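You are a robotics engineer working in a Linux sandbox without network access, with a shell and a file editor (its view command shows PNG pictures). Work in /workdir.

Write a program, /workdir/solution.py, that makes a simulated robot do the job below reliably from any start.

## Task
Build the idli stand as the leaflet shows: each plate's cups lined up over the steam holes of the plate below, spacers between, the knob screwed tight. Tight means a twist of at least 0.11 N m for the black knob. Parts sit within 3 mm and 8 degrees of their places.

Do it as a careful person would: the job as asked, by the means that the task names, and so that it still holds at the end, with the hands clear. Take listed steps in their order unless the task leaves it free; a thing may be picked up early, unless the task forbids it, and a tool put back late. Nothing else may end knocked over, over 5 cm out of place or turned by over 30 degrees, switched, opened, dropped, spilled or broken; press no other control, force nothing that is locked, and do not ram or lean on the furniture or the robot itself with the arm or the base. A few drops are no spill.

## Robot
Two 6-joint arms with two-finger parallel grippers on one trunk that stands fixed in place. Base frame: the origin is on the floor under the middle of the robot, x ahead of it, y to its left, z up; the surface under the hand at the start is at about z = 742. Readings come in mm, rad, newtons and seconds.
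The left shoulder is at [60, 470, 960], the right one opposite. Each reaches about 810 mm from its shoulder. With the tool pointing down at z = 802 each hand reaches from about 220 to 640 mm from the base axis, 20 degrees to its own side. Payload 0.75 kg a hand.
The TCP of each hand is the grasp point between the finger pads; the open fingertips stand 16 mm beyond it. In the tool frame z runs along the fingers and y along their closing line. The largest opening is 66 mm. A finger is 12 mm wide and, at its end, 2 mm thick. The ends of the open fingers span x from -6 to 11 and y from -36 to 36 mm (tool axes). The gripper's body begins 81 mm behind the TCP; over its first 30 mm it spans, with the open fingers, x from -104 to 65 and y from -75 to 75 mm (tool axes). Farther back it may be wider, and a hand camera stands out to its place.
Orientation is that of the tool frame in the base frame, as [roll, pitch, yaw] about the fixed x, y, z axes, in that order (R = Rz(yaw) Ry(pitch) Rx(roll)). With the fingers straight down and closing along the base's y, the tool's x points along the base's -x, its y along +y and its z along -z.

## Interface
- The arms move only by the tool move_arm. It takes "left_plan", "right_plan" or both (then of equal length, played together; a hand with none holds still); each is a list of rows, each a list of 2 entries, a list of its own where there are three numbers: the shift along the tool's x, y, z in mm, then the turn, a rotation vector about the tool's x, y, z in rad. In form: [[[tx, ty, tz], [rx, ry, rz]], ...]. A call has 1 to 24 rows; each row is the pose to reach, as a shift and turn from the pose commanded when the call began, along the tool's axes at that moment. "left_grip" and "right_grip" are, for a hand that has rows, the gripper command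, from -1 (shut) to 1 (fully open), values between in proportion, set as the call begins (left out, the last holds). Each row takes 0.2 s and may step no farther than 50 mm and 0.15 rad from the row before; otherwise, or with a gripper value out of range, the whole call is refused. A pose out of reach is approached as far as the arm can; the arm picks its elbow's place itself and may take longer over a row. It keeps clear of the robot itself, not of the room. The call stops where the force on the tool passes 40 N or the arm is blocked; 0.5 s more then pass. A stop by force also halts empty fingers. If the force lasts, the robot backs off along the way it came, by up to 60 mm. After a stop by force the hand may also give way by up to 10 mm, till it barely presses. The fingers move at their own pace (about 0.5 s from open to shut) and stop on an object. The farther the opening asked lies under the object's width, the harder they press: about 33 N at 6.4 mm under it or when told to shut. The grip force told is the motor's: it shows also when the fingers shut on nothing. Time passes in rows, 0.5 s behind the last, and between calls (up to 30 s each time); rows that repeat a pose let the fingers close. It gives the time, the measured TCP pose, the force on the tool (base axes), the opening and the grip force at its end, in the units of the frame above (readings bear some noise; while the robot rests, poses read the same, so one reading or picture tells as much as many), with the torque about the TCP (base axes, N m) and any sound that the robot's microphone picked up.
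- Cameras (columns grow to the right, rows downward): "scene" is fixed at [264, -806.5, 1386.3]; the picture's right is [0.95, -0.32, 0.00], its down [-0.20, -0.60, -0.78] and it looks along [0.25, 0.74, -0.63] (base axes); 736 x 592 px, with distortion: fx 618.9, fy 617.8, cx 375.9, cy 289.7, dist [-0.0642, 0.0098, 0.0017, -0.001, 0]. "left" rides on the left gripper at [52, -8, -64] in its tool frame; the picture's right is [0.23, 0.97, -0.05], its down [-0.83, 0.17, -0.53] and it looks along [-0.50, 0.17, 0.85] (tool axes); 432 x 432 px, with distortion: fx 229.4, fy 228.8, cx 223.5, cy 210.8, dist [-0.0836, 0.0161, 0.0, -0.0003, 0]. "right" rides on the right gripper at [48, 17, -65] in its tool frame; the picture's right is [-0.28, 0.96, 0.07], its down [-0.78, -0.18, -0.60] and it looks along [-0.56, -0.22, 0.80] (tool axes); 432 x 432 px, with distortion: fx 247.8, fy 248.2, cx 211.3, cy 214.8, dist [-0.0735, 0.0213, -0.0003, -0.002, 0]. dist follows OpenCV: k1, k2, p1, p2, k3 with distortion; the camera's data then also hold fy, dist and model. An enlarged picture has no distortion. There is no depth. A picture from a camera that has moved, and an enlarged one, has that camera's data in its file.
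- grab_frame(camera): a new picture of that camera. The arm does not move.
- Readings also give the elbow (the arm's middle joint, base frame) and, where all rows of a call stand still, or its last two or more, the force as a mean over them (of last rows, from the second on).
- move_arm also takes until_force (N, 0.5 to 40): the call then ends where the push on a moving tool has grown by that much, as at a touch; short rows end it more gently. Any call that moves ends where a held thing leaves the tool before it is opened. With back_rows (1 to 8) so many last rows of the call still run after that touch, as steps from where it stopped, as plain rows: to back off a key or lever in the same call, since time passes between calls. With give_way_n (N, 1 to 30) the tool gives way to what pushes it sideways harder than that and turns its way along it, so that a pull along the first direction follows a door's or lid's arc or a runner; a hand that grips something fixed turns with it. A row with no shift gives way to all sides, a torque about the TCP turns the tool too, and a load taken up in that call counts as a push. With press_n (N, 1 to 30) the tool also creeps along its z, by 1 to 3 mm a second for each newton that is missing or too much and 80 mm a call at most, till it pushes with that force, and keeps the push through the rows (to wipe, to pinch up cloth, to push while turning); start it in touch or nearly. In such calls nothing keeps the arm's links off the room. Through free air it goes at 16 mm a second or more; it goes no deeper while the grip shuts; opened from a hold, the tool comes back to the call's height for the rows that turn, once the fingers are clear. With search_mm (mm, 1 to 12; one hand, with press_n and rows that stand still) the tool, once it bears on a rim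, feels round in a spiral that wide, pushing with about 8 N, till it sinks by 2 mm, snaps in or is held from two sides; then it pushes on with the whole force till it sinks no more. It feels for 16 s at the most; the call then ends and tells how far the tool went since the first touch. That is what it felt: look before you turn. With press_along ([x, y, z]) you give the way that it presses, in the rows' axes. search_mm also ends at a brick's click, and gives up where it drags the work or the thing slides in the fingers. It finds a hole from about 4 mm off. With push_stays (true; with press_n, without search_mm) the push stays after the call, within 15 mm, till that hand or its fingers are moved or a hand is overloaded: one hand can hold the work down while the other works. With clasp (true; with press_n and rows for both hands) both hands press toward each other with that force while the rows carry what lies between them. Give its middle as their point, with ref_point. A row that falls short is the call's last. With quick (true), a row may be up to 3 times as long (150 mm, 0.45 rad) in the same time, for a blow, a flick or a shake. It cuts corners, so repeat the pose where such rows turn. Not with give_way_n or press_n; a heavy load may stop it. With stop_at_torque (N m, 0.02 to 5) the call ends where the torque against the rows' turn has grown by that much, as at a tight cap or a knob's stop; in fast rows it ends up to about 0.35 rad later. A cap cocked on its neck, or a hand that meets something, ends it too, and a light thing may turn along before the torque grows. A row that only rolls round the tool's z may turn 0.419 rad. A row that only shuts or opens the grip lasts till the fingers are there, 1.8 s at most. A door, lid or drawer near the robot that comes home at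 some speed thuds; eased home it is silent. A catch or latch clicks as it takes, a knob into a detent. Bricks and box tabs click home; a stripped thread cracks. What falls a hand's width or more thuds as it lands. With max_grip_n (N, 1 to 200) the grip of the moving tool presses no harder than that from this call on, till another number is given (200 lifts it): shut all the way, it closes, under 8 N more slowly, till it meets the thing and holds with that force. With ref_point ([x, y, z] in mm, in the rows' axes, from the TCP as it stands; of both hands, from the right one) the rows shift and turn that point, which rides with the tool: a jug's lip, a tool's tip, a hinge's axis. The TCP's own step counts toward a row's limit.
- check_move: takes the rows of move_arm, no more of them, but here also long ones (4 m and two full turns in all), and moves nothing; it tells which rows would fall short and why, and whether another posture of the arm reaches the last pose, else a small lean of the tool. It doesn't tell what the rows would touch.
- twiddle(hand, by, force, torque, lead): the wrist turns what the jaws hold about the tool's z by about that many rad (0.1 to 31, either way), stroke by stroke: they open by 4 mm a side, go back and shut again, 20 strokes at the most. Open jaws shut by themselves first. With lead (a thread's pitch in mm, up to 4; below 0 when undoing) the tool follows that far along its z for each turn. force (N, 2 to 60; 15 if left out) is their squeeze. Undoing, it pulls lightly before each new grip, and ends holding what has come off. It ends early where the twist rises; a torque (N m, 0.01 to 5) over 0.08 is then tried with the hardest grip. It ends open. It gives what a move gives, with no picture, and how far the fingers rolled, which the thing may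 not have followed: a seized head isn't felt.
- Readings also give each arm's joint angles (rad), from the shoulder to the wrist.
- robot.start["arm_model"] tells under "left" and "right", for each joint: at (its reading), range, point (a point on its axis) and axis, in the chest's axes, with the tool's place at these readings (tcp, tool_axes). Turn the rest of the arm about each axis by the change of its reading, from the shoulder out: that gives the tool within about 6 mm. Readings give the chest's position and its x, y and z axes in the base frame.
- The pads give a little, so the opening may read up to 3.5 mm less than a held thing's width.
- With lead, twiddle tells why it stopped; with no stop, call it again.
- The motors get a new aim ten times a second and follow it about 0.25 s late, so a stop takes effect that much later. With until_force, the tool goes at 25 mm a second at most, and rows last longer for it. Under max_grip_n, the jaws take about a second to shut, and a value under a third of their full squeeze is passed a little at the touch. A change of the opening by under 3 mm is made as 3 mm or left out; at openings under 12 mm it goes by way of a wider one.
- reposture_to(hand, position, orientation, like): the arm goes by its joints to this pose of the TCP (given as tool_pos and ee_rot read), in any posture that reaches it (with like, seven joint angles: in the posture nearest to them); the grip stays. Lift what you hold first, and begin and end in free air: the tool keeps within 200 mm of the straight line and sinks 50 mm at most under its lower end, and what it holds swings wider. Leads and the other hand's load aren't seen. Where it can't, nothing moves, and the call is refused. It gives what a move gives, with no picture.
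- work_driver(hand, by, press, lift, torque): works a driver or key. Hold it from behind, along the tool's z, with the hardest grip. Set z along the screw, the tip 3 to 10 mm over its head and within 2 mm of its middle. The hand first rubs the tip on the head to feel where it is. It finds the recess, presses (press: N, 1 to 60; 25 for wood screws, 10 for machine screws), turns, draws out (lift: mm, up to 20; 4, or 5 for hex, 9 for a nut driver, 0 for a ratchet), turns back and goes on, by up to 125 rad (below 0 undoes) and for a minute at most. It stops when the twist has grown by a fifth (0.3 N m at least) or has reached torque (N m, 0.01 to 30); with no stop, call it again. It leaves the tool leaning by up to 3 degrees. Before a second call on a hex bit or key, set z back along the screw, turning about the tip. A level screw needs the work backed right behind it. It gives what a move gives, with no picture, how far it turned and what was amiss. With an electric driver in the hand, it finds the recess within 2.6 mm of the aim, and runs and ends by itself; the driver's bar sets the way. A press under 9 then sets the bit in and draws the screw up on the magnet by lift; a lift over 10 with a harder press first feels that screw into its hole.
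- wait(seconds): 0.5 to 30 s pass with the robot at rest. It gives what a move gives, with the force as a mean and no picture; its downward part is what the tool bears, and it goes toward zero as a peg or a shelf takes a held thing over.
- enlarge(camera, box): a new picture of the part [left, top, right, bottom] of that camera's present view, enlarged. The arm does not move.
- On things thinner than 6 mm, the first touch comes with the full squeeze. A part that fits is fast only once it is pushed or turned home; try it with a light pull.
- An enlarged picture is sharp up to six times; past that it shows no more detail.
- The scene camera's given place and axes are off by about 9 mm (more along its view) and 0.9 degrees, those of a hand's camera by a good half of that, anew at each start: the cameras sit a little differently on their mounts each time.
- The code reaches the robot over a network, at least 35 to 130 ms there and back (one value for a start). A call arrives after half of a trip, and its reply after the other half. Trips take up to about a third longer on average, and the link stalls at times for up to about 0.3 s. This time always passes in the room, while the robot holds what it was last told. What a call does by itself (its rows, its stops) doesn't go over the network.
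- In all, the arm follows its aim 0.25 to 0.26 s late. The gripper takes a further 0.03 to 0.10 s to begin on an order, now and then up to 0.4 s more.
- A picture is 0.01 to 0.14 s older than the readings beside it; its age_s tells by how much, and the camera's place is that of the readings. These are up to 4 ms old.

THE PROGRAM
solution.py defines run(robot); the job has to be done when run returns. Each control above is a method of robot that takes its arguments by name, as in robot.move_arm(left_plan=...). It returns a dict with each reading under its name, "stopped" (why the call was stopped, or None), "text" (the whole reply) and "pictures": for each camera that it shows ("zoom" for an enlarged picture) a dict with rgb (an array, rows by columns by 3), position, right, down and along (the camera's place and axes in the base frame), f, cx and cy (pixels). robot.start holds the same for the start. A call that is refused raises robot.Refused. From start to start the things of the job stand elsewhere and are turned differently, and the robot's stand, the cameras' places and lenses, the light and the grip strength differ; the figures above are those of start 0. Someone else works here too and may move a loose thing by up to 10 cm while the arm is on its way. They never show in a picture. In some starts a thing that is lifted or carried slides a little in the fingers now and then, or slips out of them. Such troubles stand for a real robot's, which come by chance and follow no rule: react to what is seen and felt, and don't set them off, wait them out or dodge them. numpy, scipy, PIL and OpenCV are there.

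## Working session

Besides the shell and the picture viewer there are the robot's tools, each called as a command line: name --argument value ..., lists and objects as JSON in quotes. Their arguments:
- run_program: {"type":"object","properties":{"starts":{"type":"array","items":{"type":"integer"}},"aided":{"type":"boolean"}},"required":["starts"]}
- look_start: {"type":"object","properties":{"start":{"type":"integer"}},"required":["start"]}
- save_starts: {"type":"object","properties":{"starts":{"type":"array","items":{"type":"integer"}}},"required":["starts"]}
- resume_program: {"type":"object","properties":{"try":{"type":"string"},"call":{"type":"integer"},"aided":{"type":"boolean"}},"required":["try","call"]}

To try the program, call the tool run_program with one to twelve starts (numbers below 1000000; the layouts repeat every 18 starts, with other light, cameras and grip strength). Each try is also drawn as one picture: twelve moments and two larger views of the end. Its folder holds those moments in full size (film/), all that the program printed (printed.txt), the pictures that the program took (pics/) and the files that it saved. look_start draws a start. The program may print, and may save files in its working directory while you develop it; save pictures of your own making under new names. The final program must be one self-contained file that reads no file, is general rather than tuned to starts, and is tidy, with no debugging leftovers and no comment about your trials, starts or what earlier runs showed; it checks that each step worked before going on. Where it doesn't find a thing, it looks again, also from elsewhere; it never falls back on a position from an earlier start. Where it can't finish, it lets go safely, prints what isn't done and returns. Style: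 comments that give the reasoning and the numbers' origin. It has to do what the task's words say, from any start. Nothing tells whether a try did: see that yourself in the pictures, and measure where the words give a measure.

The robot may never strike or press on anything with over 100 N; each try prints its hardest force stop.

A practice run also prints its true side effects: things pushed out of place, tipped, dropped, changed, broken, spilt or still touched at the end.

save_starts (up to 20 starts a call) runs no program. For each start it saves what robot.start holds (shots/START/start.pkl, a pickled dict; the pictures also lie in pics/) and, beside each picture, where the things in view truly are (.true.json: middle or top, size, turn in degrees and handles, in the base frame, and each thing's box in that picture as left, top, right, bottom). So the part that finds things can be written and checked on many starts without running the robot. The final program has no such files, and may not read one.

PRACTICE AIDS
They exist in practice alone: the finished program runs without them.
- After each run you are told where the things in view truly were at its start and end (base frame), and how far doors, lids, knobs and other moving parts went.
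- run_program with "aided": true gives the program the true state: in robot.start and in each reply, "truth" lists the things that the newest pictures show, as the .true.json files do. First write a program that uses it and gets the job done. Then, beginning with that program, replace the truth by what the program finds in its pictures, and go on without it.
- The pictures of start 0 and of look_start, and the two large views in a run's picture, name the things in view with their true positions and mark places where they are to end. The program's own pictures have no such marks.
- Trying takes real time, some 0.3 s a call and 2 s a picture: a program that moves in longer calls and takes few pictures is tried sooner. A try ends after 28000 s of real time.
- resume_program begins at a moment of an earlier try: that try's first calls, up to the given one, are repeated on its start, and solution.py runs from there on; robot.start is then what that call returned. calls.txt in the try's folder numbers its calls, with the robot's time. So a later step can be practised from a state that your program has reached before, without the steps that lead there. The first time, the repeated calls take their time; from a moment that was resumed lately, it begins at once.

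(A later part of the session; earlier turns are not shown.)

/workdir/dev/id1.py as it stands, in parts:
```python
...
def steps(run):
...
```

```bash
cd /workdir && cat src/60_plan.py; cat dev/ed.py dev/ev.sh; sed -n 1,40p src/10_geom.py
```

```text
# ---------------------------------------------------------------- planning

# Height of the fingertips over a part's origin: plates go by the hub, the stand
# by its rod, and the knob deep enough for its whole head to lie on the pads.
GRIP_HEIGHT = {"plate": 1.5, "spacer": 5.0, "knob": 9.5, "foot": 88.0}
# Opening on the way down: 5 mm or more to spare on each side.
APPROACH_OPENING = {"plate": 34.0, "spacer": 28.0, "knob": 44.0, "foot": 34.0}
# Costs count 1 for something that had better be avoided.
IMPOSSIBLE = 5.0
ANY_YAW = np.radians(np.arange(0, 360, 15))
# Let go at this lean, a part rocks back upright: it would topple from 0.84 and 0.56 rad.
SAFE_LEAN = {"spacer": 0.35, "knob": 0.2}


def hand_shape(arm, opening):
    """Points on the hand's outside, from the data sheet and pictures of it."""
    fingers = [[x, side * (opening / 2 + y), z] for side in (-1, 1)
               for xs, ys, z in (((-2, 4, 10), (2,), 16), ((-7, 4, 14), (8,), 0), ((-18, 0, 20), (2, 16), -25),
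                                 ((-30, -15, 0, 15, 30), (2, 15, 28), -55)) for x in xs for y in ys]
    rail = [[x, y, -80] for x in np.linspace(-30, 25, 5) for y in np.linspace(-77, 77, 11)]
    bracket = [[x, y, z] for x, z in ((-50, -110), (-70, -105), (-87, -100), (-104, -98), (-118, -125))
               for y in (-25, -8, 8, 25)]
    wrist = [[x, y, z] for x in (-38, 30) for y in (-30, 30) for z in (-130, -170, -210)]
    camera = arm.mount[:3, 3] + [[x, y, 0] for x in (-8, 4, 16) for y in (-14, 0, 14)]
    return np.vstack([fingers, rail, bracket, wrist, camera])


class Planner:
    """Chooses arms, grips and places. With the fingers straight down an arm
    reaches 560 mm from its shoulder, and each 0.1 rad of tilt adds 22 mm."""

    def __init__(self, table):
        self.table = table
        self.failed_grips = []

    def hardship(self, arm, tool, shape, obstacles, lift):
        """Cost of a tool pose, and of the way `lift` mm up from it."""
        slack = min(arm.slack(tool), arm.slack(shifted(tool, lift * UP)))
        points = apply(tool, shape)
        heights = points[:, 2] - self.table.height
        if slack < 0 or heights.min() < -2:
            return np.inf
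        gaps = np.maximum(length(points[:, None, :2] - obstacles[:, :2]) - obstacles[:, 2],
                          points[:, None, 2] - obstacles[:, 3])
        gap = min(gaps.min(initial=99), heights[shape[:, 2] < -40].min())
        # The leaflet stands behind the parts and leans back by 0.45 mm per mm.
        ground = points[:, :2] - np.outer(0.4 * heights, [1, 0])
        unknown = (ground[:, 0] > 590) & (self.table.room_at(ground) < 10) | (np.abs(points[:, 1]) > 570)
        turn = wrap(bearing(tool[:, 1]) - np.pi / 2 - arm.outward(tool[:3, 3]))
        failures = sum(length(failed[:3, 3] - tool[:3, 3]) < 30 and length(rotvec(inverse(failed) @ tool)) < 0.3
                       for failed in self.failed_grips)
        return (4 * max(0.2 - slack, 0) + (max(10 - gap, 0) / 5)**2 + 0.5 * unknown.sum() + failures
                + 0.1 * turn**2 + 0.5 * (np.pi - lean(tool))**2)

    def allowed(self, arm, tool):
        """Near the robot's platform the controller may hold the hand back."""
        if min(tool[0, 3], apply(tool, -120 * UP)[0] + 30) > 310:
            return True
        self.table.park(self.table.other(arm))
        return arm.reaches(shifted(tool, [-6, 0, -5]))

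    def grips(self, arm, part, tilts=np.arange(-0.3, 0.75, 0.1), point=TIP):
        """Tool poses that take a part across its axis, with `point` of the tool on it."""
        axis, height = part.frame[:3, 2], GRIP_HEIGHT[part.kind]
        yaws = arm.outward(part.place) + np.radians(np.arange(-120, 121, 10))
        if part.kind == "knob":
            yaws = bearing(part.frame[:, 0]) + np.arange(8) * LOBE
        if part.kind == "foot" and self.table.top_plate is not None:
            height = np.clip(self.table.top_plate[2, 3] - self.table.height + 30, height,
                             (ROD_TOP - 14) * self.table.scale)
        if part.fallen:
            tilts = np.arange(-0.7, 0.75, 0.1)
        if part.fallen and part.kind in SMALL:
            if length(axis[:2]) > 0.25:
                yaws = bearing(axis) + np.array([0, np.pi])
            # The tips go 0.4 of the radius past the middle, clear of what the part lies on.
            return [tool_at(part.middle, yaw, tilt, point - 0.4 * RADIUS[part.kind] * UP)
                    for tilt in tilts for yaw in yaws]
        slant = pose(slanted(axis) @ rot_z(-bearing(axis)), part.place)
        # A tilted fingertip dips one corner, 4.7 mm from its middle.
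        return [slant @ tool_at((height + 4.7 * abs(np.sin(tilt))) * UP, yaw, tilt, point)
                for tilt in tilts for yaw in yaws]

    def grip_on_rod(self, part, **choices):
        """The best (arm, tool pose) for a part that is on the rod."""
        obstacles = self.table.obstacles([self.table.stand])
        ways = [(self.hardship(arm, tool, hand_shape(arm, 44), obstacles, 30), arm, tool)
                for arm in self.table.arms for tool in self.grips(arm, part, **choices)]
        cost, arm, tool = min(ways, key=lambda way: way[0])
        if cost > IMPOSSIBLE:
            raise Trouble(f"no arm gets at the {part.kind} on the rod")
        return arm, tool

    def holds(self, part):
        """The ways to take a part, as (cost, arm, tool pose), the best first."""
        obstacles = self.table.obstacles([part])
        # The fingertips have to come close to whatever the part lies on.
        under = (length(obstacles[:, :2] - part.middle[:2]) < obstacles[:, 2] - 5) \
            & (obstacles[:, 3] < part.middle[2] + 15)
        obstacles[under, 3] = np.minimum(obstacles[under, 3], part.middle[2] - 16)
        ways = []
        for arm in self.table.arms:
            shape = hand_shape(arm, APPROACH_OPENING[part.kind])
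            # The hand comes straight down, so the fingers had better be level.
            ways += [(self.hardship(arm, tool, shape, obstacles, 90) + 4 * tool[2, 1]**2, arm, tool)
                     for tool in self.grips(arm, part)]
        return sorted((way for way in ways if way[0] < IMPOSSIBLE), key=lambda way: way[0])

    def transfer(self, part, holds, targets, onto_stand=False):
        """The best of `holds` for taking a part to one of the poses `targets`, as
        (arm, tool pose at the part, the part's new pose), or None. On the table a
        part's turn about its own axis is free, and the fingers stay level."""
        table, best, least = self.table, None, IMPOSSIBLE
        obstacles = table.obstacles([part, table.stand] if onto_stand else [part])
        for cost, arm, tool in holds:
            if cost > least:
                break
            frame, across, axis = part.frame, tool[:3, 1], part.frame[:3, 2]
            if not onto_stand:
                ahead = unit(np.cross(across, axis))
                frame = pose(np.column_stack([ahead, np.cross(axis, ahead), axis]), part.place)
            goals = [target @ inverse(frame) @ tool for target in targets]
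            shape = hand_shape(arm, APPROACH_OPENING[part.kind])
            total, goal = min(((cost + self.hardship(arm, goal, shape, obstacles, 35), goal) for goal in goals),
                              key=lambda way: way[0])
            if total < least and self.allowed(arm, tool) and self.allowed(arm, goal):
                best, least = (arm, tool, goal @ inverse(tool) @ part.frame), total
        return best

    def to_table(self, part, holds, spots):
        """Like `transfer`, to the first of `spots` that can be reached. The hand
        tilts by only 0.75 rad each way, so a toppled part is let go at a lean. One
        that cannot be stood up from where it lies is laid down in a better place,
        if possible crosswise to the arm, for the wrist tilts farthest sideways."""
        stages = [([0.0], np.pi)]
        if part.kind in SMALL and lean(part.frame) > 0.9:
            standing, lying = np.clip(lean(part.frame) - [0.9, 2.4], 0, SAFE_LEAN[part.kind]) + [0, np.pi / 2]
            ends = (0, np.pi) if part.kind == "spacer" else (0,)
            stages = [([end + sign * standing for end in ends for sign in (-1, 1)], np.pi),
                      ([-lying, lying], 0.4), ([-lying, lying], np.pi)]
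        for (leans, leeway), spot in itertools.product(stages, spots):
            targets, crosswise = [], self.table.nearest_arm(spot).outward(spot) + np.pi / 2
            for tilt in leans:
                place = np.r_[spot, self.table.height - self.table.scale * (HULL[part.kind] @ rot_y(tilt)[2]).min()]
                targets += [pose(rot_z(yaw) @ rot_y(tilt), place) for yaw in ANY_YAW]
            targets = [target for target in targets if abs(wrap(bearing(target[:, 2]) - crosswise, np.pi)) <= leeway]
            plan = self.transfer(part, holds, targets)
            if plan is not None:
                return plan
        return None

    def grip_on_rim(self, part):
        """The arm for an overturned plate and three tool poses, or None: one with
        level fingers, and that one rolled each way, so that the wide open hand has a
        fingertip under the rim. The rim is 6 mm off the table; at a tilt of 1.05 rad
        the gripper's body clears the table by 12."""
        table, ways = self.table, []
        under = np.array([8 - PLATE_RADIUS * table.scale, 0, 1.5 - HUB_HEIGHT * table.scale])
        grip, obstacles = tool_at(under, 0, 1.05, [FULL_OPENING / 2, 0, TIP[2]]), table.obstacles([part])
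        for arm, yaw in itertools.product(table.arms, ANY_YAW):
            level = pose(slanted(-part.frame[:3, 2]) @ rot_z(yaw), part.place) @ grip
            rolled = [nudged(level, [0, 0, 0, 0, 0, roll]) for roll in (-np.pi / 2, np.pi / 2)]
            costs = [self.hardship(arm, tool, hand_shape(arm, FULL_OPENING), obstacles, 140) for tool in rolled]
            ways.append((max(costs) + IMPOSSIBLE * (arm.slack(shifted(level, 200 * UP)) < 0), arm, level, *rolled))
        cost, *way = min(ways, key=lambda way: way[0])
        return way if cost < IMPOSSIBLE else None

    def tilt_needed(self, spots, spare=0.0):
        """For each arm, about the tilt with which it reaches `spots`."""
        return np.array([np.maximum(length(spots[..., :2] - arm.chain.shoulder[:2]) + spare - 560, 0) / 220
                         for arm in self.table.arms])

    @staticmethod
    def in_the_way(part, sites):
        """Too near the finished stack for the hand to get at the part."""
        least = {"plate": 158.0, "spacer": 112.0, "knob": 150.0}[part.kind]
        return length(sites[..., :2] - part.place[:2]) < least

    def site(self, shun=None):
        """Where to build, 150 mm or more from the place `shun`. Screwing takes an
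        upright hand, which mostly cannot reach the foot where it stands; parts in
        the way or out of reach cost a move more."""
        table = self.table
        sites = CELLS[::5, ::5].reshape(-1, 2)
        sites = np.vstack([table.stand.place[:2],
                           sites[(table.room_at(sites) > 70) & (sites[:, 0] > 280) & (sites[:, 0] < 500)]])
        at_site = self.tilt_needed(sites, np.r_[10, np.full(len(sites) - 1, 25)])
        costs = np.where(at_site.min(axis=0) > 0, np.inf, 0.0)
        costs[1:] += (1.0 if table.top_plate is None else 4.0) + length(sites[1:] - sites[0]) / 1000
        for part in table.parts:
            tilt = np.maximum(at_site, self.tilt_needed(part.place)[:, None]).min(axis=0)
            direct = (tilt <= 0.6) & ~self.in_the_way(part, sites)
            costs += np.where(direct, tilt**2, 1.0)
        if shun is not None:
            costs += np.maximum(150 - length(sites - shun[:2]), 0)
        return sites[costs.argmin()]

    def free_spots(self, part, site):
        """Places for a part from which an upright hand can take it to `site`,
        the best first and some way apart."""
        table = self.table
        spots = CELLS[::5, ::5].reshape(-1, 2)
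        obstacles = table.obstacles([part])
        gaps = (length(spots[:, None] - obstacles[:, :2]) - obstacles[:, 2]).min(axis=1) - RADIUS[part.kind]
        # Standing a part up may take fingers that point back towards the shoulder.
        tilts = self.tilt_needed(spots, 180 if lean(part.frame) > 0.9 else 15)
        onward = np.maximum(tilts, self.tilt_needed(site, 25)[:, None]).min(axis=0)
        hither = np.maximum(tilts, self.tilt_needed(part.place)[:, None]).min(axis=0)
        nearest = np.min([length(spots - arm.chain.shoulder[:2]) for arm in table.arms], axis=0)
        costs = onward + hither**2 + np.maximum(45 - gaps, 0) / 100 \
            + length(spots - part.place[:2]) / 1000 + np.maximum(290 - spots[:, 0], 0) / 200
        costs[(gaps < 18) | (length(spots - site) < 175 + table.stand_doubt) | (nearest < 230) | (spots[:, 0] < 250)
              | (np.abs(spots[:, 1]) > 460) | (table.room_at(spots) < RADIUS[part.kind] + 15)] = np.inf
        chosen = []
        while len(chosen) < 5 and np.isfinite(costs.min()):
            chosen.append(spots[costs.argmin()])
            costs[length(spots - chosen[-1]) < 50] = np.inf
        return chosen
def sub(f,*pairs):
    s=open('/workdir/src/'+f).read()
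    for a,b in zip(pairs[::2],pairs[1::2]):
        assert a in s,(f,a); s=s.replace(a,b)
    open('/workdir/src/'+f,'w').write(s)
def cut(f,a,b,new):
    s=open('/workdir/src/'+f).read(); i=s.index(a); j=s.index(b,i) if b else len(s); open('/workdir/src/'+f,'w').write(s[:i]+new+s[j:])
#!/bin/bash
# ev.sh RUN from to [lines] [extra regex]
awk -v a=$2 -v b=$3 '$1+0>=a && $1+0<=b' /workdir/runs/$1/printed.txt | grep -E "scan ->|to_table|track|pick|lower -> False|uncover|---|===${5:+|$5}" | sed -E 's/ +/ /g; s/ slack [-0-9.]+//g; s/\[ /[/g; s/\. / /g; s/\.\]/]/g; s/=+/=/; s/\(\(.*//; s/(track[^]]*\]) \[.*/\1/' | cut -c1-150 | head -${4:-14}; echo
"""Builds the idli stand: four plates and three spacers go on the foot's rod, each
plate with its cups over the steam holes below, and the knob is screwed tight.

The bores leave the rod 0.8 mm of play, while the arms' readings are off by degrees
and their forces by 10 N. So the program goes by its hand cameras throughout:

1. It calibrates both arms on the plates' hole patterns and maps the table.
2. It puts the foot where a hand can stand upright over the rod, as screwing needs.
3. For each part it finds the rod's tip, sees how the part sits between the fingers,
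   threads it on, and then looks what the rod holds and how the plates are turned.
4. It runs the knob down and tightens it by the measured twist.

When a check fails, the hands let go safely and the table is looked over anew. What
has fallen is stood up again, and the work goes on from what is seen on the rod.
"""

import itertools
from collections import Counter

import cv2
import numpy as np
from scipy import ndimage
from scipy.optimize import least_squares
from scipy.spatial.transform import Rotation

# ---------------------------------------------------------------- geometry
# Poses are 4 x 4 matrices in the base frame; lengths are mm, angles rad.

UP = np.array([0.0, 0.0, 1.0])


def rot(vector):
    return Rotation.from_rotvec(np.asarray(vector, float)).as_matrix()


def rotvec(matrix):
    return Rotation.from_matrix(matrix[:3, :3]).as_rotvec()


def rot_y(angle):
```

```bash
cd /workdir && dev/ev.sh 042_start27 3120 3420 50; ls runs/042_start27 | head; ls runs/042_start27/pics | wc -l; cat dev/dbg2.py | head -80
```

```text
3122s v1606 track -> spacer w 15.7 [0.19 0.69 0.70 0.70 0.70]
3128s v1607 track -> spacer w 15.7 [0.70 0.48 0.68 0.70 0.37]
3142s v1609 take_off = 
3142s v1609 to_table -> holds 479 best 0.04 spots 5 left tilt 0.00 turn 0.00 -> [320 220 746] lean 0.00 tilt 0.00 turn -0.02
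3174s v1610 track -> plate w 14.8 [0.81]
3181s v1611 track -> plate w 14.6 [0.29 0.83 0.83 0.83 0.83]
3194s v1613 add = plate
3210s v1619 pick right plate[461 -108 746] tilt 0.10 turn -0.35
3213s v1620 track -> plate w 33.9 [0.80]
3222s v1621 track -> plate w 15.1 [0.83]
3229s v1622 track -> plate w 15.1 [0.78]
3246s v1624 track -> plate w 15.1 [0.61 0.61 0.60 0.60 0.61]
3254s v1627 add = spacer
3270s v1633 pick left spacer[440 150 736] tilt 0.00 turn 0.00
3275s v1634 track -> spacer w 27.4 [0.87]
3285s v1635 track -> spacer w 15.7 [0.83]
3291s v1636 track -> spacer w 15.7 [0.79]
3315s v1640 add = plate
3326s v1646 pick left plate[320 220 746] tilt 0.00 turn -0.52
3329s v1647 track -> plate w 33.6 [0.89]
3339s v1648 track -> plate w 14.6 [0.80]
3345s v1649 track -> plate w 14.6 [0.55 0.55 0.50 0.54 0.50]
3359s v1651 track -> plate w 14.3 [0.41 0.57 0.56 0.47 0.51]
3370s v1654 add = spacer
3370s v1654 uncover [317.23 23.11 735.52]
3370s v1654 move = foot[317 23 736]
3370s v1654 to_table -> holds 444 best 0.00 spots 1 right tilt 0.10 turn 0.00 -> [460 -120 736] lean 0.00 tilt 0.10 turn 0.07
3370s v1654 pick right foot[317 23 736] tilt 0.10 turn 0.00
3402s v1656 -----
3404s v1656 to_table -> holds 1 best 0.00 spots 1 right tilt 0.01 turn 0.07 -> [317 23 736] lean 0.00 tilt 0.08 turn -0.04
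3418s v1656 lower -> False gap [-0.38 -0.99 1.68] lag -5.9 tilt 0.08 turn -0.04 w 5.6

calls.txt
film
film.png
log.pkl
pics
printed.txt
solution.py
steps.txt
3890

def fmt(x):
    if isinstance(x,np.ndarray): return P(x) if x.shape==(4,4) else str(x)
    if isinstance(x,Arm): return x.hand
    if isinstance(x,Part): return f'{x.kind}{x.place.round()}'+'!'*int(x.fallen)
    if isinstance(x,(list,tuple)): return '('+', '.join(map(fmt,x[:4]))+')'
    if isinstance(x,float): return '%.2f'%x
    return str(x)
def say(*a): print(f"{LAST[0]['time']:.0f}s v{len(VIEWS)-1}",*a)
def spy(owner,name,pre=None,post=None):
    f=owner[name] if isinstance(owner,dict) else getattr(owner,name)
    def g(*a,**k):
        if pre: say(name,pre(*a))
        r=f(*a,**k)
        if post: say(' ',name,'->',post(r,*a))
        return r
    if isinstance(owner,dict): owner[name]=g
    else: setattr(owner,name,g)
def ag(): return ' '.join('%.2f'%n[1] for n in VIEWS[-1]['notes'])
def tl(a,t): return f"tilt {np.pi-lean(t):.2f} turn {wrap(bearing(t[:,1])-np.pi/2-a.outward(t[:3,3])):.2f} slack {a.slack(t):.2f}"
spy(Job,'add',lambda s,k:'=========== '+k)
spy(Job,'move',lambda s,p,*a:'======= '+fmt(p)+fmt(a))
spy(Job,'pick',lambda s,a,p,t:f"{a.hand} {fmt(p)} {tl(a,t)}")
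spy(Job,'inspect',None,lambda r,s,a:f"{a.hand} count {s.count} {fmt(s.table.top_plate) if s.count else s.table.stand.place} z/s {s.count and (s.table.top_plate[2,3]-s.table.height)/s.table.scale:.1f} [{ag()}]")
spy(Job,'find_tip',None,lambda r,s,a:f"{r} rel {r-s.table.stand.place-ROD_TOP*s.table.scale*UP} "+' '.join('%.2f'%v['notes'][0][1] for v in VIEWS[-5:] if v['tag']=='find_tip'))
spy(Table,'calibrate',None,lambda r,s:f"n {len(s.survey.sightings)} good {list(s.survey.good_sightings.values())} misfit {np.percentile(length(s.survey._misfits())[:2*len(s.survey.sightings):2],[50,90,100])} tips {len(s.survey.tips)} scale {s.scale:.3f} z {s.height:.1f}")
spy(Table,'scan',None,lambda r,s,*a:' '.join(map(fmt,[s.stand]+[p for p in s.parts if p.fallen]))+' '+''.join(sorted(p.kind[0] for p in s.parts if not p.fallen)))
spy(globals(),'track',None,lambda r,a,k,f,*x:f"{k} w {a.opening} [{ag()}] "+('None' if r is None else f"{(inverse(f)@r)[:3,3]} {np.degrees(rotvec(inverse(f)@r))}"))
spy(Arm,'lower',None,lambda r,a,g,p=TIP,*x:f"{r} gap {apply(a.tool,p)-apply(g,p)} lag {a.reading[2,3]-a.command[2,3]:.1f} {tl(a,g)} w {a.opening}")
_cal=Table.calibrate
def _ccal(T):
    import glob
    st=T.arms[0].robot.start
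    key='cal3_%.1f_%.1f.pkl'%(st['left_tool_pos'][0],st['pictures']['left']['f'])
    fs=glob.glob('/workdir/runs/*/'+key) if USE_CACHE else []
    if fs:
        A,T.survey.scale,T.survey.table=pickle.load(open(sorted(fs)[-1],'rb'))
        for a,x in zip(T.arms,A):
            T.calibrated=True; a.zero_errors,a.base,a.mount=x; a.reposture(pose(pointing_down(0), [340, 440 * a.side, T.height + SCAN_HEIGHT]))
    else:
        _cal(T)
        pickle.dump(([(a.zero_errors,a.base,a.mount) for a in T.arms],T.scale,T.height),open(key,'wb'))
Table.calibrate=_ccal
USE_CACHE=True
_run=run; JOB=[]
_init=Job.__init__
def _dinit(s,r): JOB.append(s); _init(s,r)
Job.__init__=_dinit
_att=Job.attempt
def _datt(s,step):
    def f():
        try: step()
        except ValueError: traceback.print_exc(file=__import__('sys').stdout); raise
        except Exception: say('-----'); raise
    return _att(s,f)
Job.attempt=_datt
def run(robot):
    try: _run(robot)
    except BaseException: traceback.print_exc(file=__import__('sys').stdout)
    J=JOB[0]
    T=J.table
    dump(**EXTRA,scale=T.scale,table=T.height,start=robot.start,arms=[(a.zero_errors,a.base,a.mount,a.command) for a in T.arms],stand=T.stand and T.stand.frame,top_plate=T.top_plate,room=T.room,load=J.load and (J.load.arm.hand,J.load.held))
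    print('\n'*30+' '*2500)
STEPS=open('steps.txt','w')
_send=Arm.send
def _dsend(s,c,*a,**k):
    import sys
    f=sys._getframe(1); names=f.f_code.co_name+'<'+f.f_back.f_code.co_name
    try: return _send(s,c,*a,**k)
    finally:
        r=LAST[0]; t=s.tool
        print(r['time'],s.hand[0],names,len(c),'tip',apply(t,TIP).round(1),'ax',np.degrees(t[:2,2]).round(1),'yaw %.1f'%np.degrees(bearing(t[:,1])),'lead',(1000*(s.chain.joints(s.command)-s.chain.joints(s.reading))).round().astype(int),'F',r[s.hand+'_ft_force'],'w',s.opening,r['stopped'] or '',r.get('sound') or '',file=STEPS,flush=True)
Arm.send=_dsend
EXTRA={}
spy(Job,'screw',lambda s:'=========== ',lambda r,s:f"twist {s.twist:.3f} gap {s.knob[2,3]-s.table.top_plate[2,3]-10*s.table.scale:.1f}")
spy(Job,'tighten',None,lambda r,*a:'%.3f'%r)
spy(Arm,'twist',None,lambda r,*a:'%.3f'%r)
spy(globals(),'knob_on_hub',None,lambda r,v,h,s:f"{r[0][:3,3]-h} {r[1]:.2f}")
spy(Table,'unexplained',None,lambda r,*a:str(r))
spy(Job,'take_off',lambda s:'=========== ')
```

```bash
cd /workdir && cat dev/dbg.py; cat dev/drop.py; grep -h "check" runs/039_start2*/printed.txt | head
```

```text
# ---- dev only
import pickle, time as _time, traceback
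np.set_printoptions(precision=2, suppress=True, linewidth=200)
VIEWS=[]; TRUTH=[None]; LAST=[None]
_look=Arm.look
def _dlook(self,point=None,radius=0.0,tag=None):
    import sys
    e=self.robot.enlarge; box={}
    class R:
        def enlarge(s,**k):
            r=e(**k); box['p']=r['pictures']['zoom']; TRUTH[0]=r.get('truth'); return r
    rb=self.robot; self.robot=R()
    try: v=_look(self,point,radius)
    finally: self.robot=rb
    p=box['p']; v.n=len(VIEWS)
    VIEWS.append(dict(tag=tag or sys._getframe(1).f_code.co_name,h=self.hand,pic=dict(jpg=cv2.imencode('.png',p['rgb'])[1],f=p['f'],cx=p['cx'],cy=p['cy']),cam=v.camera,tool=self.tool,reading=self.reading,command=self.command,w=self.opening,point=point,radius=radius,truth=TRUTH[0],notes=[]))
    v.notes=VIEWS[-1]['notes']
    return v
Arm.look=_dlook
_fit=View.fit
def _dfit(self,outline,frame,*a,**k):
    r=_fit(self,outline,frame,*a,**k)
    if hasattr(self,'notes'): self.notes.append((apply(r[0],outline),r[1],r[0],frame))
    return r
View.fit=_dfit
_read=Arm.read
def _dread(self,reply):
    LAST[0]=reply; return _read(self,reply)
Arm.read=_dread
def dump(**k):
    pickle.dump(dict(views=VIEWS,**k),open('log.pkl','wb'))
def P(T): return f"{T[:3,3]} lean {np.degrees(T[:2,2])} yaw {np.degrees(bearing(T[:,0])):.1f}"
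def cached(T,robot):
    import os,glob
    key='cal_%.1f_%.1f.pkl'%(robot.start['left_tool_pos'][0],robot.start['pictures']['left']['f'])
    fs=glob.glob('/workdir/runs/*/'+key)
    if fs:
        A,T.survey.scale,T.survey.table,parts,T.top=pickle.load(open(sorted(fs)[-1],'rb')); T.parts=[Part(*p) for p in parts]
        for a,x in zip(T.arms,A):
            a.zero_errors,a.base_error,a.mount=x; a.reposture(pose(pointing_down(0), [340, 440 * a.side, T.height + SCAN_HEIGHT]))
    else:
        T.calibrate(); T.scan()
        pickle.dump(([(a.zero_errors,a.base_error,a.mount) for a in T.arms],T.scale,T.height,[(p.kind,p.frame) for p in T.parts],T.top),open(key,'wb'))

_carry=Load.carry; DROP=dict(rng=None,seen=set())
def _dcarry(L,target):
    import sys
    a=L.arm; J=JOB[0]
    if DROP['rng'] is None: DROP['rng']=np.random.default_rng([SEED,int(1000*a.lens['f'])])
    R=DROP['rng']; key=(J.count,L.part.kind)
    if key in DROP['seen'] or R.random()>{'knob':.9,'foot':.6 if J.count==0 else 0}.get(L.part.kind,.5):
        DROP['seen'].add(key); return _carry(L,target)
    DROP['seen'].add(key); u=R.uniform(.15,1)
    def send(c,*x,**k):
        del a.send
        n=max(1,min(int(u*len(c)),len(c)-2)); a.send(c[:n]); say('===== DROP',L.part.kind,J.count,'at',L.frame[:3,3].round(),'from rod %.0f'%length((L.frame[:3,3]-J.table.stand.place)[:2]))
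        a.send(c[n:n+2],a.opening+8); a.grip(0)
        J.table.other(a).look(np.r_[a.tool[:2,3],J.table.height+40],170,tag='side')
        raise Trouble('dropped %d'%len(VIEWS))
    a.send=send
    _carry(L,target)
Load.carry=_dcarry
def _noscrew(J): J.twist=.2; J.knob=shifted(J.knob,-J.knob_gap()*UP)
Job.screw=_noscrew
ATTEMPTS,REPEATS=20,2
SEED=2
```

```bash
cd /workdir && awk '$1>=3366 && $1<=3425' runs/042_start27/steps.txt | cut -c1-220; grep -n "Trouble" runs/042_start27/printed.txt | tail -8
```

```text
3366.4 l grip<add 4 tip [317.3  24.9 818.7] ax [-1.   2.5] yaw 52.7 lead [ -1  -3 -11  -3   5   4] F [2.3, -4.0, 2.6] w 44.2  
3368.3 l rise<add 7 tip [316.1  24.1 900.3] ax [-1.5  2.6] yaw 51.6 lead [  0 -32 -25   0   6   4] F [0.4, -0.7, -4.4] w 44.2  
3370.5 l go<travel 8 tip [279.7  46.2 917.7] ax [-0.9  2. ] yaw 30.4 lead [ -2 -33  -4  -2  -1   6] F [6.5, -12.5, 0.0] w 66.1  
3374.4 l go<travel 13 tip [336.4 396.3 995.4] ax [  4.5 -29.1] yaw 9.9 lead [  0   4 -17 -10   3   3] F [-6.6, -1.5, -3.7] w 66.1  
3377.9 r go<travel 15 tip [291.5  10.4 927.1] ax [-0.6 -0.8] yaw 152.6 lead [  1   0 -25  -4   9   4] F [-6.4, -13.8, -3.1] w 66.1  
3379.3 r go<travel 3 tip [316.4  20.5 917.6] ax [2.1 4. ] yaw 152.2 lead [  1 -13 -10   0   1  -3] F [3.7, 6.8, 2.6] w 33.9  
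3380.2 r trim<settle 1 tip [317.   21.3 909.3] ax [2.2 4.3] yaw 152.3 lead [  2 -13   3  -1 -10  -3] F [2.0, 4.0, 3.1] w 33.9  
3381.0 r trim<settle 1 tip [317.3  22.4 904.9] ax [2.5 4.7] yaw 152.4 lead [  2 -11  -2  -1  -5  -3] F [3.1, 4.8, 3.1] w 33.9  
3381.7 r trim<lower 1 tip [317.4  23.1 902.1] ax [2.6 4.9] yaw 152.5 lead [ 1 -8 -2  0 -3 -2] F [2.4, 2.4, 3.7] w 33.9  
3382.5 r trim<lower 1 tip [317.   22.1 897.8] ax [2.5 4.7] yaw 152.5 lead [ 1 -7 -6  0 -3 -2] F [2.0, 3.4, 3.2] w 33.9  
3383.2 r trim<lower 1 tip [316.8  22.  893.8] ax [2.5 4.8] yaw 152.5 lead [  1  -3 -12   0   3  -3] F [1.5, 2.3, 2.6] w 33.9  
3384.0 r trim<lower 1 tip [316.6  20.7 889.6] ax [2.5 4.6] yaw 152.5 lead [  1   1 -14   0   5  -2] F [0.7, 1.0, 2.7] w 33.9  
3384.7 r trim<lower 1 tip [316.4  20.8 885. ] ax [2.3 4.3] yaw 152.5 lead [  1  -1 -14   0   1  -3] F [-1.6, -2.7, 2.6] w 33.9  
3385.5 r trim<lower 1 tip [316.4  21.5 880.4] ax [2.1 4.2] yaw 152.5 lead [  1  -5 -11  -1  -4  -2] F [-2.8, -5.0, 1.6] w 33.9  
3386.2 r trim<lower 1 tip [316.9  22.6 878.2] ax [2.2 4.3] yaw 152.5 lead [  1  -3 -10  -2  -4  -3] F [-1.1, -3.0, 2.3] w 33.9  
3387.0 r trim<lower 1 tip [317.1  22.3 874.4] ax [2.3 4.3] yaw 152.7 lead [ 1 -2 -6  0 -3  0] F [0.8, 2.0, 2.2] w 33.9  
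3387.7 r trim<lower 1 tip [316.8  22.  870.5] ax [2.3 4.2] yaw 152.7 lead [  0   1 -10   0   1   0] F [0.6, 1.0, 3.4] w 33.9  
3388.7 r trim<lower 1 tip [316.3  21.2 864.9] ax [2.  4.1] yaw 152.7 lead [  1   1 -13  -3   4   2] F [0.1, 1.9, 3.5] w 33.9  
3389.4 r trim<lower 1 tip [316.   20.2 858.6] ax [1.9 3.6] yaw 152.7 lead [  1  -3 -13  -1  -2   1] F [-2.4, -4.9, 2.1] w 33.9  
3390.2 r trim<lower 1 tip [315.9  20.5 854.2] ax [1.8 3.4] yaw 152.7 lead [  0  -6 -11  -1  -7   0] F [-3.7, -7.7, 1.1] w 33.9  
3390.9 r trim<lower 1 tip [316.3  21.1 849.8] ax [1.7 3.3] yaw 152.7 lead [  0  -8 -11   0  -9   0] F [-5.9, -10.1, 0.8] w 33.9  
3391.7 r trim<lower 1 tip [317.3  24.1 848.9] ax [2.  4.2] yaw 152.7 lead [  0  -4 -15  -3   5   0] F [-0.5, 0.6, 2.0] w 33.9  
3392.4 r trim<lower 1 tip [317.5  24.2 848.9] ax [2.  4.2] yaw 152.7 lead [ -1  -4 -12  -3   4   0] F [0.4, 0.0, 2.7] w 33.9  
3393.2 r trim<lower 1 tip [316.5  22.5 845.8] ax [1.9 4. ] yaw 152.7 lead [ -1  -3 -14  -3  10  -1] F [0.8, 0.3, 2.9] w 33.9  
3394.7 r grip<pick 4 tip [316.9  21.9 845.7] ax [2.  3.8] yaw 152.6 lead [ -1  -3 -13  -1   7  -3] F [-2.1, -4.2, 4.6] w 5.6  
3396.2 r rise<pick 5 tip [314.2  17.2 851.2] ax [1.  2.2] yaw 152.7 lead [  0 -56 -25  -3   3  -1] F [2.1, 2.6, -13.2] w 5.6  
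3400.6 r go<carry 19 tip [ 451.2 -127.1  846.2] ax [-0.7 -0.1] yaw 135.3 lead [ -1 -73 -12  -2  -1   3] F [19.7, 18.6, -13.1] w 5.6  
3401.4 r trim<settle 1 tip [ 453.8 -124.5  846. ] ax [0.3 0.6] yaw 134.9 lead [ -2 -91  -3  -1  -9  -2] F [25.5, 23.8, -11.5] w 5.6  
3402.4 r trim<settle 1 tip [ 455.2 -123.4  846. ] ax [1.  1.2] yaw 135.0 lead [0 0 0 0 0 0] F [3.1, 3.4, -1.3] w 5.6 stopped in row 1 (right hand): the force on the tool passed its limit at 40 N (the readings are from af
3403.7 r rise<put_back 4 tip [ 451.8 -126.8  858.5] ax [-0.5 -0.3] yaw 135.1 lead [  0 -64  -8   2  -3   0] F [9.5, 7.6, -15.8] w 5.6  
3408.1 r go<carry 19 tip [314.   17.8 881.4] ax [1.8 2.5] yaw 150.3 lead [ -3  -4 -15   4  -4   3] F [-7.7, -14.5, -8.4] w 5.6  
3409.0 r trim<settle 2 tip [316.4  20.3 866.9] ax [2.1 3.3] yaw 150.0 lead [-2 -3 -2  6 -7  2] F [0.7, 0.5, -3.9] w 5.6  
3409.8 r trim<settle 1 tip [317.9  20.9 862.2] ax [2.  3.3] yaw 149.9 lead [  0  -4   1   5 -10   3] F [-0.3, -0.4, -3.5] w 5.6  
3410.5 r trim<lower 1 tip [317.9  20.8 858.8] ax [2.  3.1] yaw 150.0 lead [  2  -6   3   5 -14   5] F [-2.2, -3.0, -4.0] w 5.6  
3411.3 r trim<lower 1 tip [318.4  21.9 857.2] ax [2.1 3.4] yaw 149.9 lead [  3  -4   4   5 -12   4] F [0.0, -0.1, -3.7] w 5.6  
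3412.0 r trim<lower 1 tip [317.9  20.9 853.1] ax [2.1 3.3] yaw 149.8 lead [ 4 -4 -1  5 -9  5] F [0.3, 0.5, -4.3] w 5.6  
3412.8 r trim<lower 1 tip [317.3  20.8 849.3] ax [2.  3.1] yaw 149.7 lead [  4  -5  -1   5 -11   3] F [-1.4, -4.2, -4.3] w 5.6  
3413.5 r trim<lower 1 tip [317.3  22.6 848.3] ax [2.2 3.4] yaw 149.7 lead [  3  -2   1   7 -10   1] F [0.4, -0.3, -2.7] w 5.6  
3414.2 r trim<lower 1 tip [317.7  23.9 847.9] ax [2.5 3.6] yaw 149.7 lead [  2  -2   8   8 -12  -1] F [1.9, 3.1, 0.4] w 5.6  
3415.0 r trim<lower 1 tip [318.2  24.1 846.2] ax [2.6 3.9] yaw 149.7 lead [ 3  0  9  8 -7 -1] F [5.8, 8.8, 7.9] w 5.6  
3415.9 r trim<lower 1 tip [318.2  24.  846.2] ax [2.7 4. ] yaw 149.5 lead [ 3  3  8  9 -3 -3] F [-3.2, -4.9, 2.0] w 5.6  
3416.7 r trim<lower 1 tip [318.1  23.9 846.2] ax [2.6 3.9] yaw 149.6 lead [ 3  2 16  9 -7 -2] F [4.1, 7.9, 5.2] w 5.6  
3417.4 r trim<lower 1 tip [318.2  23.9 846.2] ax [2.7 4. ] yaw 149.5 lead [ 3  4 17  9 -4 -2] F [6.6, 11.9, 9.0] w 5.6  
3418.2 r lower<g 1 tip [316.5  21.  846.3] ax [2.3 3.3] yaw 149.6 lead [  0  -5 -10   0   0   0] F [-5.2, -9.1, -6.1] w 5.6  
3419.7 r grip<set_down 4 tip [316.8  20.8 846.4] ax [2.4 3.2] yaw 149.6 lead [  0  -5 -10   2   0  -1] F [-2.7, -6.4, -2.8] w 33.6  
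3421.9 r rise<set_down 8 tip [319.8  24.1 924.7] ax [3.3 4.1] yaw 149.7 lead [ -1 -22 -10   9   4  -4] F [2.0, 1.6, -5.8] w 33.6  
96:Trouble: dropped 246.
139:Trouble: dropped 316.
213:Trouble: dropped 589.
294:Trouble: dropped 893.
368:Trouble: dropped 1172.
386:Trouble: dropped 1233.
534:Trouble: the right arm did not finish a move (stopped in row 1 (right hand): the force on the tool passed its limit at 40 N (the readings are from after the stop); the commanded pose is now the measured one).
592:Trouble: the right arm did not finish a move (stopped in row 1 (right hand): the force on the tool passed its limit at 40 N (the readings are from after the stop); the commanded pose is now the measured one).
```

```bash
cd /workdir && awk '$1>=3883 && $1<=3903' runs/042_start27/steps.txt | cut -c1-170; echo; grep -h -A3 "rise<pick" runs/04[12]_*/steps.txt | grep -E "w 5\.[0-9]" | grep -E "go<carry" | cut -c1-150 | awk '{print}' | sort -t'[' -k4 | tail -40
```

```text
3883.9 r rise<pick 5 tip [314.3  15.7 850.2] ax [1.7 2.9] yaw 152.6 lead [  0 -54 -26   5   5  -5] F [0.9, 1.3, -14.0] w 5.3  
3888.3 r go<carry 19 tip [ 452.5 -126.8  848.7] ax [0.1 0.4] yaw 135.1 lead [ -2 -73 -12   3  -2  -2] F [17.4, 16.5, -12.2] w 5.6  
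3889.0 r trim<settle 1 tip [ 455.4 -124.2  848.6] ax [0.9 1.5] yaw 135.1 lead [ -2 -91  -4   0  -8   0] F [25.0, 23.3, -11.4] w 5.6  
3890.1 r trim<settle 1 tip [ 456.7 -123.1  848.4] ax [1.5 1.9] yaw 135.1 lead [0 0 0 0 0 0] F [3.7, 2.3, 0.3] w 5.6 stopped in row 1 (right hand): the force on the tool p
3891.5 r rise<put_back 4 tip [ 452.4 -126.9  860. ] ax [-0.3  0.3] yaw 135.2 lead [  0 -66  -8   1  -7   0] F [13.0, 10.8, -16.5] w 5.6  
3895.9 r go<carry 19 tip [315.7  17.2 884.1] ax [2.2 3.5] yaw 150.2 lead [  0  -3 -18   2  -1   4] F [-7.0, -14.9, -8.7] w 5.6  
3896.8 r trim<settle 2 tip [316.6  19.5 870.3] ax [2.4 3.9] yaw 150.0 lead [  0  -3   3   4 -13   1] F [1.6, -0.8, -4.1] w 5.6  
3897.6 r trim<settle 1 tip [317.   19.8 862.7] ax [2.3 3.6] yaw 150.0 lead [  1  -7   2   4 -17   3] F [-2.4, -5.1, -5.2] w 5.6  
3898.3 r trim<settle 1 tip [317.3  21.5 861.8] ax [2.4 4. ] yaw 150.0 lead [  1  -8   2   4 -15   2] F [-1.9, -3.8, -4.6] w 5.6  
3899.1 r trim<lower 1 tip [317.9  22.5 860.5] ax [2.5 4.2] yaw 149.9 lead [  1  -7   7   4 -16   1] F [0.2, 0.4, -4.1] w 5.6  
3899.8 r trim<lower 1 tip [317.8  22.  858.3] ax [2.5 4.2] yaw 150.0 lead [  2  -6   8   4 -18   4] F [-0.5, 0.1, -3.4] w 5.6  
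3900.6 r trim<lower 1 tip [317.8  22.2 854.9] ax [2.5 4.3] yaw 150.0 lead [  2  -8   8   4 -17   4] F [0.0, -0.4, -3.4] w 5.6  
3901.3 r trim<lower 1 tip [317.7  22.2 852. ] ax [2.5 4.3] yaw 150.0 lead [  2  -9  10   4 -18   4] F [0.4, 0.2, -3.4] w 5.6  
3902.1 r trim<lower 1 tip [318.4  23.2 851.5] ax [2.7 4.5] yaw 150.0 lead [  2  -7  15   5 -18   3] F [1.2, 0.5, -1.4] w 5.6  
3902.8 r trim<lower 1 tip [318.   23.1 848.8] ax [2.7 4.6] yaw 149.9 lead [  2  -7  17   4 -17   3] F [4.9, 9.8, 6.4] w 5.6  

117.8 r go<carry 21 tip [374.6  51.7 847.9] ax [11.3 20.1] yaw 150.2 lead [  0 -46 -14   0  -1  -2] F [6.6, 11.9, -7.7] w 5.5  
365.7 r go<carry 17 tip [316.   13.3 835. ] ax [3.6 6. ] yaw 149.9 lead [  0 -52   1  -1 -10  -1] F [7.4, 13.8, -7.0] w 5.6  
69.4 l go<carry 13 tip [405.8 -63.1 854.4] ax [ 10.  -17.1] yaw 30.2 lead [  1  -6 -37  -4  12   5] F [-9.2, 13.4, -3.3] w 5.3  
189.2 r go<carry 17 tip [405.1 -74.6 851.6] ax [5.4 5.5] yaw 135.5 lead [  1 -40 -13  -4   2   6] F [11.1, 10.7, -6.3] w 5.4  
70.6 r go<carry 7 tip [385.9 -76.5 856.2] ax [-1.7 -2.1] yaw 135.5 lead [  2  -9 -24   1  10   6] F [-7.1, -10.3, -3.1] w 5.1  
70.5 r go<carry 7 tip [386.9 -75.9 854.7] ax [-1.8 -2.2] yaw 135.0 lead [  2 -14 -12   1  -1   7] F [-8.0, -10.1, -3.1] w 5.1  
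275.8 r go<carry 18 tip [307.9  -6.8 848. ] ax [ 6.1 10.6] yaw 149.9 lead [  2 -44  -9  -1  -1   1] F [7.2, 13.0, -6.1] w 5.1  
86.8 r go<carry 17 tip [405.3 -75.5 852.3] ax [4.5 4.4] yaw 134.6 lead [  2 -48  -1  -6  -5   2] F [10.5, 10.6, -6.8] w 5.4  
70.7 l go<carry 12 tip [404.5 -63.2 852.3] ax [  9.5 -16.1] yaw 30.1 lead [  3 -14 -19  -5  -3   5] F [-9.2, 14.9, -2.7] w 5.3  
121.5 r go<carry 16 tip [327.3 -17.7 847.3] ax [ 6.4 11.4] yaw 150.0 lead [  4 -45  -8  -2   0   4] F [6.9, 11.1, -7.0] w 5.1  
250.4 r go<carry 39 tip [ 533.8 -409.3  853.7] ax [-2.3 -0. ] yaw 90.3 lead [ -1  -7 -14  -3  -1   5] F [-3.0, -0.7, -0.2] w 5.3  
2390.5 l go<carry 16 tip [356.4 -81.6 871.6] ax [  9.3 -16.4] yaw 30.2 lead [ -1 -23 -26   3  -7   0] F [-8.9, 17.2, -9.3] w 5.0  
207.9 r go<carry 16 tip [308.2 -15.2 850.4] ax [ 6.3 10.8] yaw 150.0 lead [ -1 -51   4   7  -5  -7] F [7.1, 13.2, -7.7] w 5.4  
3400.6 r go<carry 19 tip [ 451.2 -127.1  846.2] ax [-0.7 -0.1] yaw 135.3 lead [ -1 -73 -12  -2  -1   3] F [19.7, 18.6, -13.1] w 5.6  
3562.7 r go<carry 15 tip [306.2  44.3 873.5] ax [1.  1.4] yaw 150.4 lead [ -2 -31 -11  -1 -10  -1] F [-9.3, -20.4, -10.8] w 5.0  
71.7 l go<carry 6 tip [395.5  65.9 841.7] ax [ 5.2 -5. ] yaw 45.1 lead [ -2 -48  -4   3  -5  -1] F [10.4, -11.3, -6.6] w 5.5  
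3888.3 r go<carry 19 tip [ 452.5 -126.8  848.7] ax [0.1 0.4] yaw 135.1 lead [ -2 -73 -12   3  -2  -2] F [17.4, 16.5, -12.2] w 5.6  
110.9 r go<carry 22 tip [324.9  25.3 844.4] ax [ 6.4 11. ] yaw 150.3 lead [ -5 -39 -11  -1   4  -1] F [5.4, 10.1, -4.7] w 5.2  
```

```bash
cd /workdir && grep -n "hand" src/10_geom.py | head -5; cat > dev/t12.py <<'E'
import glob,re,numpy as np,collections
out=collections.defaultdict(list)
for f in sorted(glob.glob('/workdir/runs/03[9]_*/steps.txt')+glob.glob('/workdir/runs/04[12]_*/steps.txt')):
    prev=None
    for l in open(f):
        m=re.match(r'(\S+) (\w) (\S+) \d+ tip \[(.*?)\] ax \[(.*?)\].*lead \[(.*?)\]',l)
        if not m: continue
        tip=np.array(m[4].split(),float); ax=np.radians(np.array(m[5].split(),float)); lead=np.array(m[6].split(),float)
        sh=np.array([60,470 if m[2]=='l' else -470]); reach=np.linalg.norm(tip[:2]-200*ax-sh)
        ex=min(lead[1]+reach*.068,0)+max(lead[1]+9,0)
        if m[3]=='trim<settle' and prev: out[f.split('/')[3][:3]].append((prev,f.split('/')[3],m[1]))
        prev=ex
for k,v in out.items():
    v.sort(); print(k,len(v),[(round(a),b,c) for a,b,c in v[:6]],[(round(a),b,c) for a,b,c in v[-8:]])
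E
python dev/t12.py
```

```text
5:and their forces by 10 N. So the program goes by its hand cameras throughout:
8:2. It puts the foot where a hand can stand upright over the rod, as screwing needs.
13:When a check fails, the hands let go safely and the table is looked over anew. What
115:    def __init__(self, start, hand):
116:        model = start["arm_model"][hand]
039 521 [(-17, '039_start26', '339.9'), (-15, '039_start20', '294.1'), (-15, '039_start21', '841.6'), (-13, '039_start26', '976.1'), (-13, '039_start27', '238.5'), (-13, '039_start29', '243.8')] [(17, '039_start22', '929.5'), (18, '039_start26', '1187.0'), (20, '039_start22', '930.2'), (24, '039_start18', '259.9'), (29, '039_start18', '263.2'), (32, '039_start18', '260.7'), (34, '039_start18', '262.4'), (35, '039_start18', '261.6')]
041 261 [(-14, '041_start20', '72.5'), (-14, '041_start19', '87.6'), (-13, '041_start18', '123.3'), (-13, '041_start20', '73.4'), (-13, '041_start19', '741.7'), (-13, '041_start19', '88.3')] [(14, '041_start22', '322.8'), (14, '041_start24', '53.2'), (15, '041_start21', '172.7'), (18, '041_start19', '1254.2'), (21, '041_start21', '173.6'), (29, '041_start21', '174.4'), (33, '041_start21', '175.2'), (38, '041_start21', '176.1')]
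042 850 [(-56, '042_start27', '3890.1'), (-56, '042_start27', '3402.4'), (-38, '042_start27', '3889.0'), (-37, '042_start27', '3401.4'), (-19, '042_start21', '208.8'), (-17, '042_start21', '209.6')] [(37, '042_start27', '281.8'), (38, '042_start21', '115.2'), (39, '042_start19', '96.3'), (39, '042_start19', '97.1'), (39, '042_start19', '98.0'), (41, '042_start22', '158.3'), (54, '042_start21', '116.0'), (69, '042_start21', '117.0')]
```

```bash
cd /workdir && awk '$1>=250 && $1<=270' runs/039_start18/steps.txt | cut -c1-150; echo;  awk '$1>=92 && $1<=102' runs/042_start19/steps.txt | cut -c1-150; echo;  awk '$1>=170 && $1<=178' runs/041_start21/steps.txt | cut -c1-150
```

```text
250.2 r grip<pick 4 tip [493.8 -53.2 831.9] ax [11.2 10.5] yaw 133.7 lead [ 3 -7 -6  4  0 -1] F [0.9, 0.0, 3.5] w 5.1  
251.8 r rise<pick 5 tip [490.2 -56.7 837.4] ax [10.2  9.7] yaw 133.5 lead [  4 -50 -28   1   9   0] F [2.4, 3.1, -9.5] w 5.1  
255.6 r go<carry 16 tip [332.6 -17.  854.2] ax [ 6.8 11.1] yaw 149.4 lead [  9 -38   2   1  -6   4] F [7.5, 10.6, -2.5] w 5.3  
256.4 r trim<settle 1 tip [332.9 -13.5 854.1] ax [ 7.8 13. ] yaw 149.4 lead [ 14 -26   0   1  -6   5] F [5.6, 6.5, 2.6] w 5.3  
257.4 r trim<settle 2 tip [333.  -11.4 854.2] ax [ 8.1 13.5] yaw 149.4 lead [17  2 -1  0 -6  8] F [-0.4, -3.3, 7.5] w 5.3  
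258.3 r trim<settle 1 tip [333.5  -9.3 853.3] ax [ 8.4 14.1] yaw 149.3 lead [20  8  5 -2 -5 10] F [1.6, -1.8, 14.5] w 5.3  
259.1 r trim<settle 1 tip [333.8  -8.9 852.8] ax [ 8.8 14. ] yaw 149.1 lead [20 15  6  8  2 -5] F [3.2, -0.8, 17.0] w 5.3  
259.9 r trim<settle 1 tip [333.7  -8.9 852.6] ax [ 8.7 14.1] yaw 149.5 lead [22 23  6 10  9 -4] F [-2.1, -6.4, 16.8] w 5.3  
260.7 r trim<settle 1 tip [333.5  -9.2 850.4] ax [ 8.6 13.9] yaw 149.7 lead [23 26  7 14 16 -3] F [3.2, -1.6, 18.9] w 5.3  
261.6 r trim<settle 1 tip [333.1 -10.  847. ] ax [ 8.1 13.7] yaw 149.7 lead [27 25  7 11 22  2] F [2.0, -3.7, 14.7] w 5.5  
262.4 r trim<settle 1 tip [332.2 -10.3 845.3] ax [ 7.9 13.3] yaw 149.3 lead [29 20 12 11 20 -3] F [4.3, -0.5, 14.9] w 5.3  
263.2 r trim<settle 1 tip [331.5 -11.  844.5] ax [ 7.8 13.2] yaw 149.4 lead [31 18 10 10 24  0] F [8.0, 3.9, 15.3] w 5.1  
264.2 r lower<g 2 tip [330.4 -11.8 843.9] ax [ 7.6 12.8] yaw 149.4 lead [ -1 -10  -6  -1   9   1] F [0.1, 0.9, 3.1] w 5.1  
265.9 r grip<set_down 4 tip [330.3 -12.1 843.8] ax [ 7.5 12.7] yaw 149.4 lead [ -1 -10  -5  -1   6   1] F [0.8, 1.6, 1.2] w 34.0  
268.1 r rise<set_down 8 tip [331.1 -13.8 908.9] ax [ 7.5 12.1] yaw 149.1 lead [  1 -33 -19  -3   8   7] F [1.0, 1.5, -5.2] w 34.0  
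269.9 r go<travel 6 tip [304.2 -46.4 934.3] ax [-0.4 -1. ] yaw 149.5 lead [  4  -8 -12   2   1   4] F [-6.1, -9.2, -2.3] w 66.0  

92.4 r trim<settle 1 tip [ 561.6 -162.8  856.1] ax [8.6 5. ] yaw 120.0 lead [  2  -2  12   2 -11   2] F [4.3, 2.7, 14.4] w 5.4  
93.2 r trim<settle 1 tip [ 562.7 -162.2  855.8] ax [9.  5.2] yaw 120.0 lead [  3   4  18   3 -15   2] F [2.2, 1.6, 16.8] w 5.4  
94.0 r trim<settle 1 tip [ 562.8 -162.1  855.7] ax [9.5 5.6] yaw 120.0 lead [ 4 15 12  1 -9  4] F [2.5, 0.4, 18.8] w 5.4  
94.8 r trim<settle 1 tip [ 562.9 -162.1  855.4] ax [9.7 5.5] yaw 119.8 lead [ 4 24  9  4 -4 -1] F [-0.2, -1.2, 21.5] w 5.4  
95.6 r trim<settle 1 tip [ 563.1 -162.   853.9] ax [9.7 5.6] yaw 119.7 lead [ 4 30  8  6  1 -5] F [-3.3, -2.0, 21.5] w 5.8  
96.3 r trim<settle 1 tip [ 563.5 -161.9  851.2] ax [9.7 5.4] yaw 120.0 lead [ 4 30 11  9  5 -4] F [-7.3, -5.0, 20.7] w 5.4  
97.1 r trim<settle 1 tip [ 563.2 -161.8  850.5] ax [9.3 5.6] yaw 120.1 lead [ 6 30 15  5  6  0] F [-8.6, -5.8, 19.2] w 5.4  
98.0 r trim<settle 1 tip [ 563.  -162.1  848.8] ax [9.4 5.7] yaw 120.1 lead [ 7 32  9  5 18  1] F [8.6, 3.7, 22.2] w 5.8  
98.9 r lower<g 2 tip [ 562.5 -162.3  848.8] ax [9.1 5.5] yaw 119.9 lead [ 0 -9 -4  0  6 -2] F [-4.1, -2.9, 4.1] w 5.4  
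100.5 r grip<set_down 4 tip [ 561.9 -162.6  848.5] ax [9.  5.4] yaw 119.9 lead [ 0 -9 -4  0  4 -2] F [3.0, 1.8, 2.0] w 34.6  

170.2 r trim<settle 1 tip [449.7 -20.6 854.4] ax [7.4 7.2] yaw 134.9 lead [  2  -9   9   1 -11   1] F [6.5, 7.6, 11.1] w 5.3  
171.1 r trim<settle 1 tip [450.  -20.1 854.3] ax [7.6 7.4] yaw 134.9 lead [  4   0   9   0 -12   4] F [-0.6, 1.0, 13.7] w 5.3  
171.9 r trim<settle 1 tip [450.6 -19.2 854.1] ax [7.8 7.9] yaw 134.9 lead [  6   6  10  -2 -11   6] F [4.3, 4.5, 16.1] w 5.3  
172.7 r trim<settle 1 tip [450.8 -18.7 852.9] ax [8.2 8.2] yaw 134.8 lead [ 6 12 10  0 -7  3] F [4.7, 4.9, 18.5] w 5.3  
173.6 r trim<settle 1 tip [450.9 -18.7 852.6] ax [8.3 8.3] yaw 134.9 lead [ 7 20  5  0  2  4] F [-6.3, -9.4, 16.6] w 5.1  
174.4 r trim<settle 1 tip [450.9 -18.8 852.2] ax [8.3 8.3] yaw 134.8 lead [ 8 24  7  1  4  2] F [-2.3, -4.0, 17.6] w 5.1  
175.2 r trim<settle 1 tip [450.7 -18.8 851.9] ax [8.2 8.3] yaw 134.9 lead [ 9 29  7 -1  7  2] F [3.6, 2.2, 19.0] w 5.1  
176.1 r trim<settle 1 tip [450.5 -19.  848. ] ax [8.1 8. ] yaw 135.2 lead [10 26  8  1 12  6] F [-0.8, -4.6, 16.6] w 5.6  
177.1 r lower<g 2 tip [449.9 -19.9 848.2] ax [8.  7.7] yaw 135.2 lead [ 0 -5 -9  2  9 -2] F [2.2, 2.8, 4.5] w 5.1  
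```

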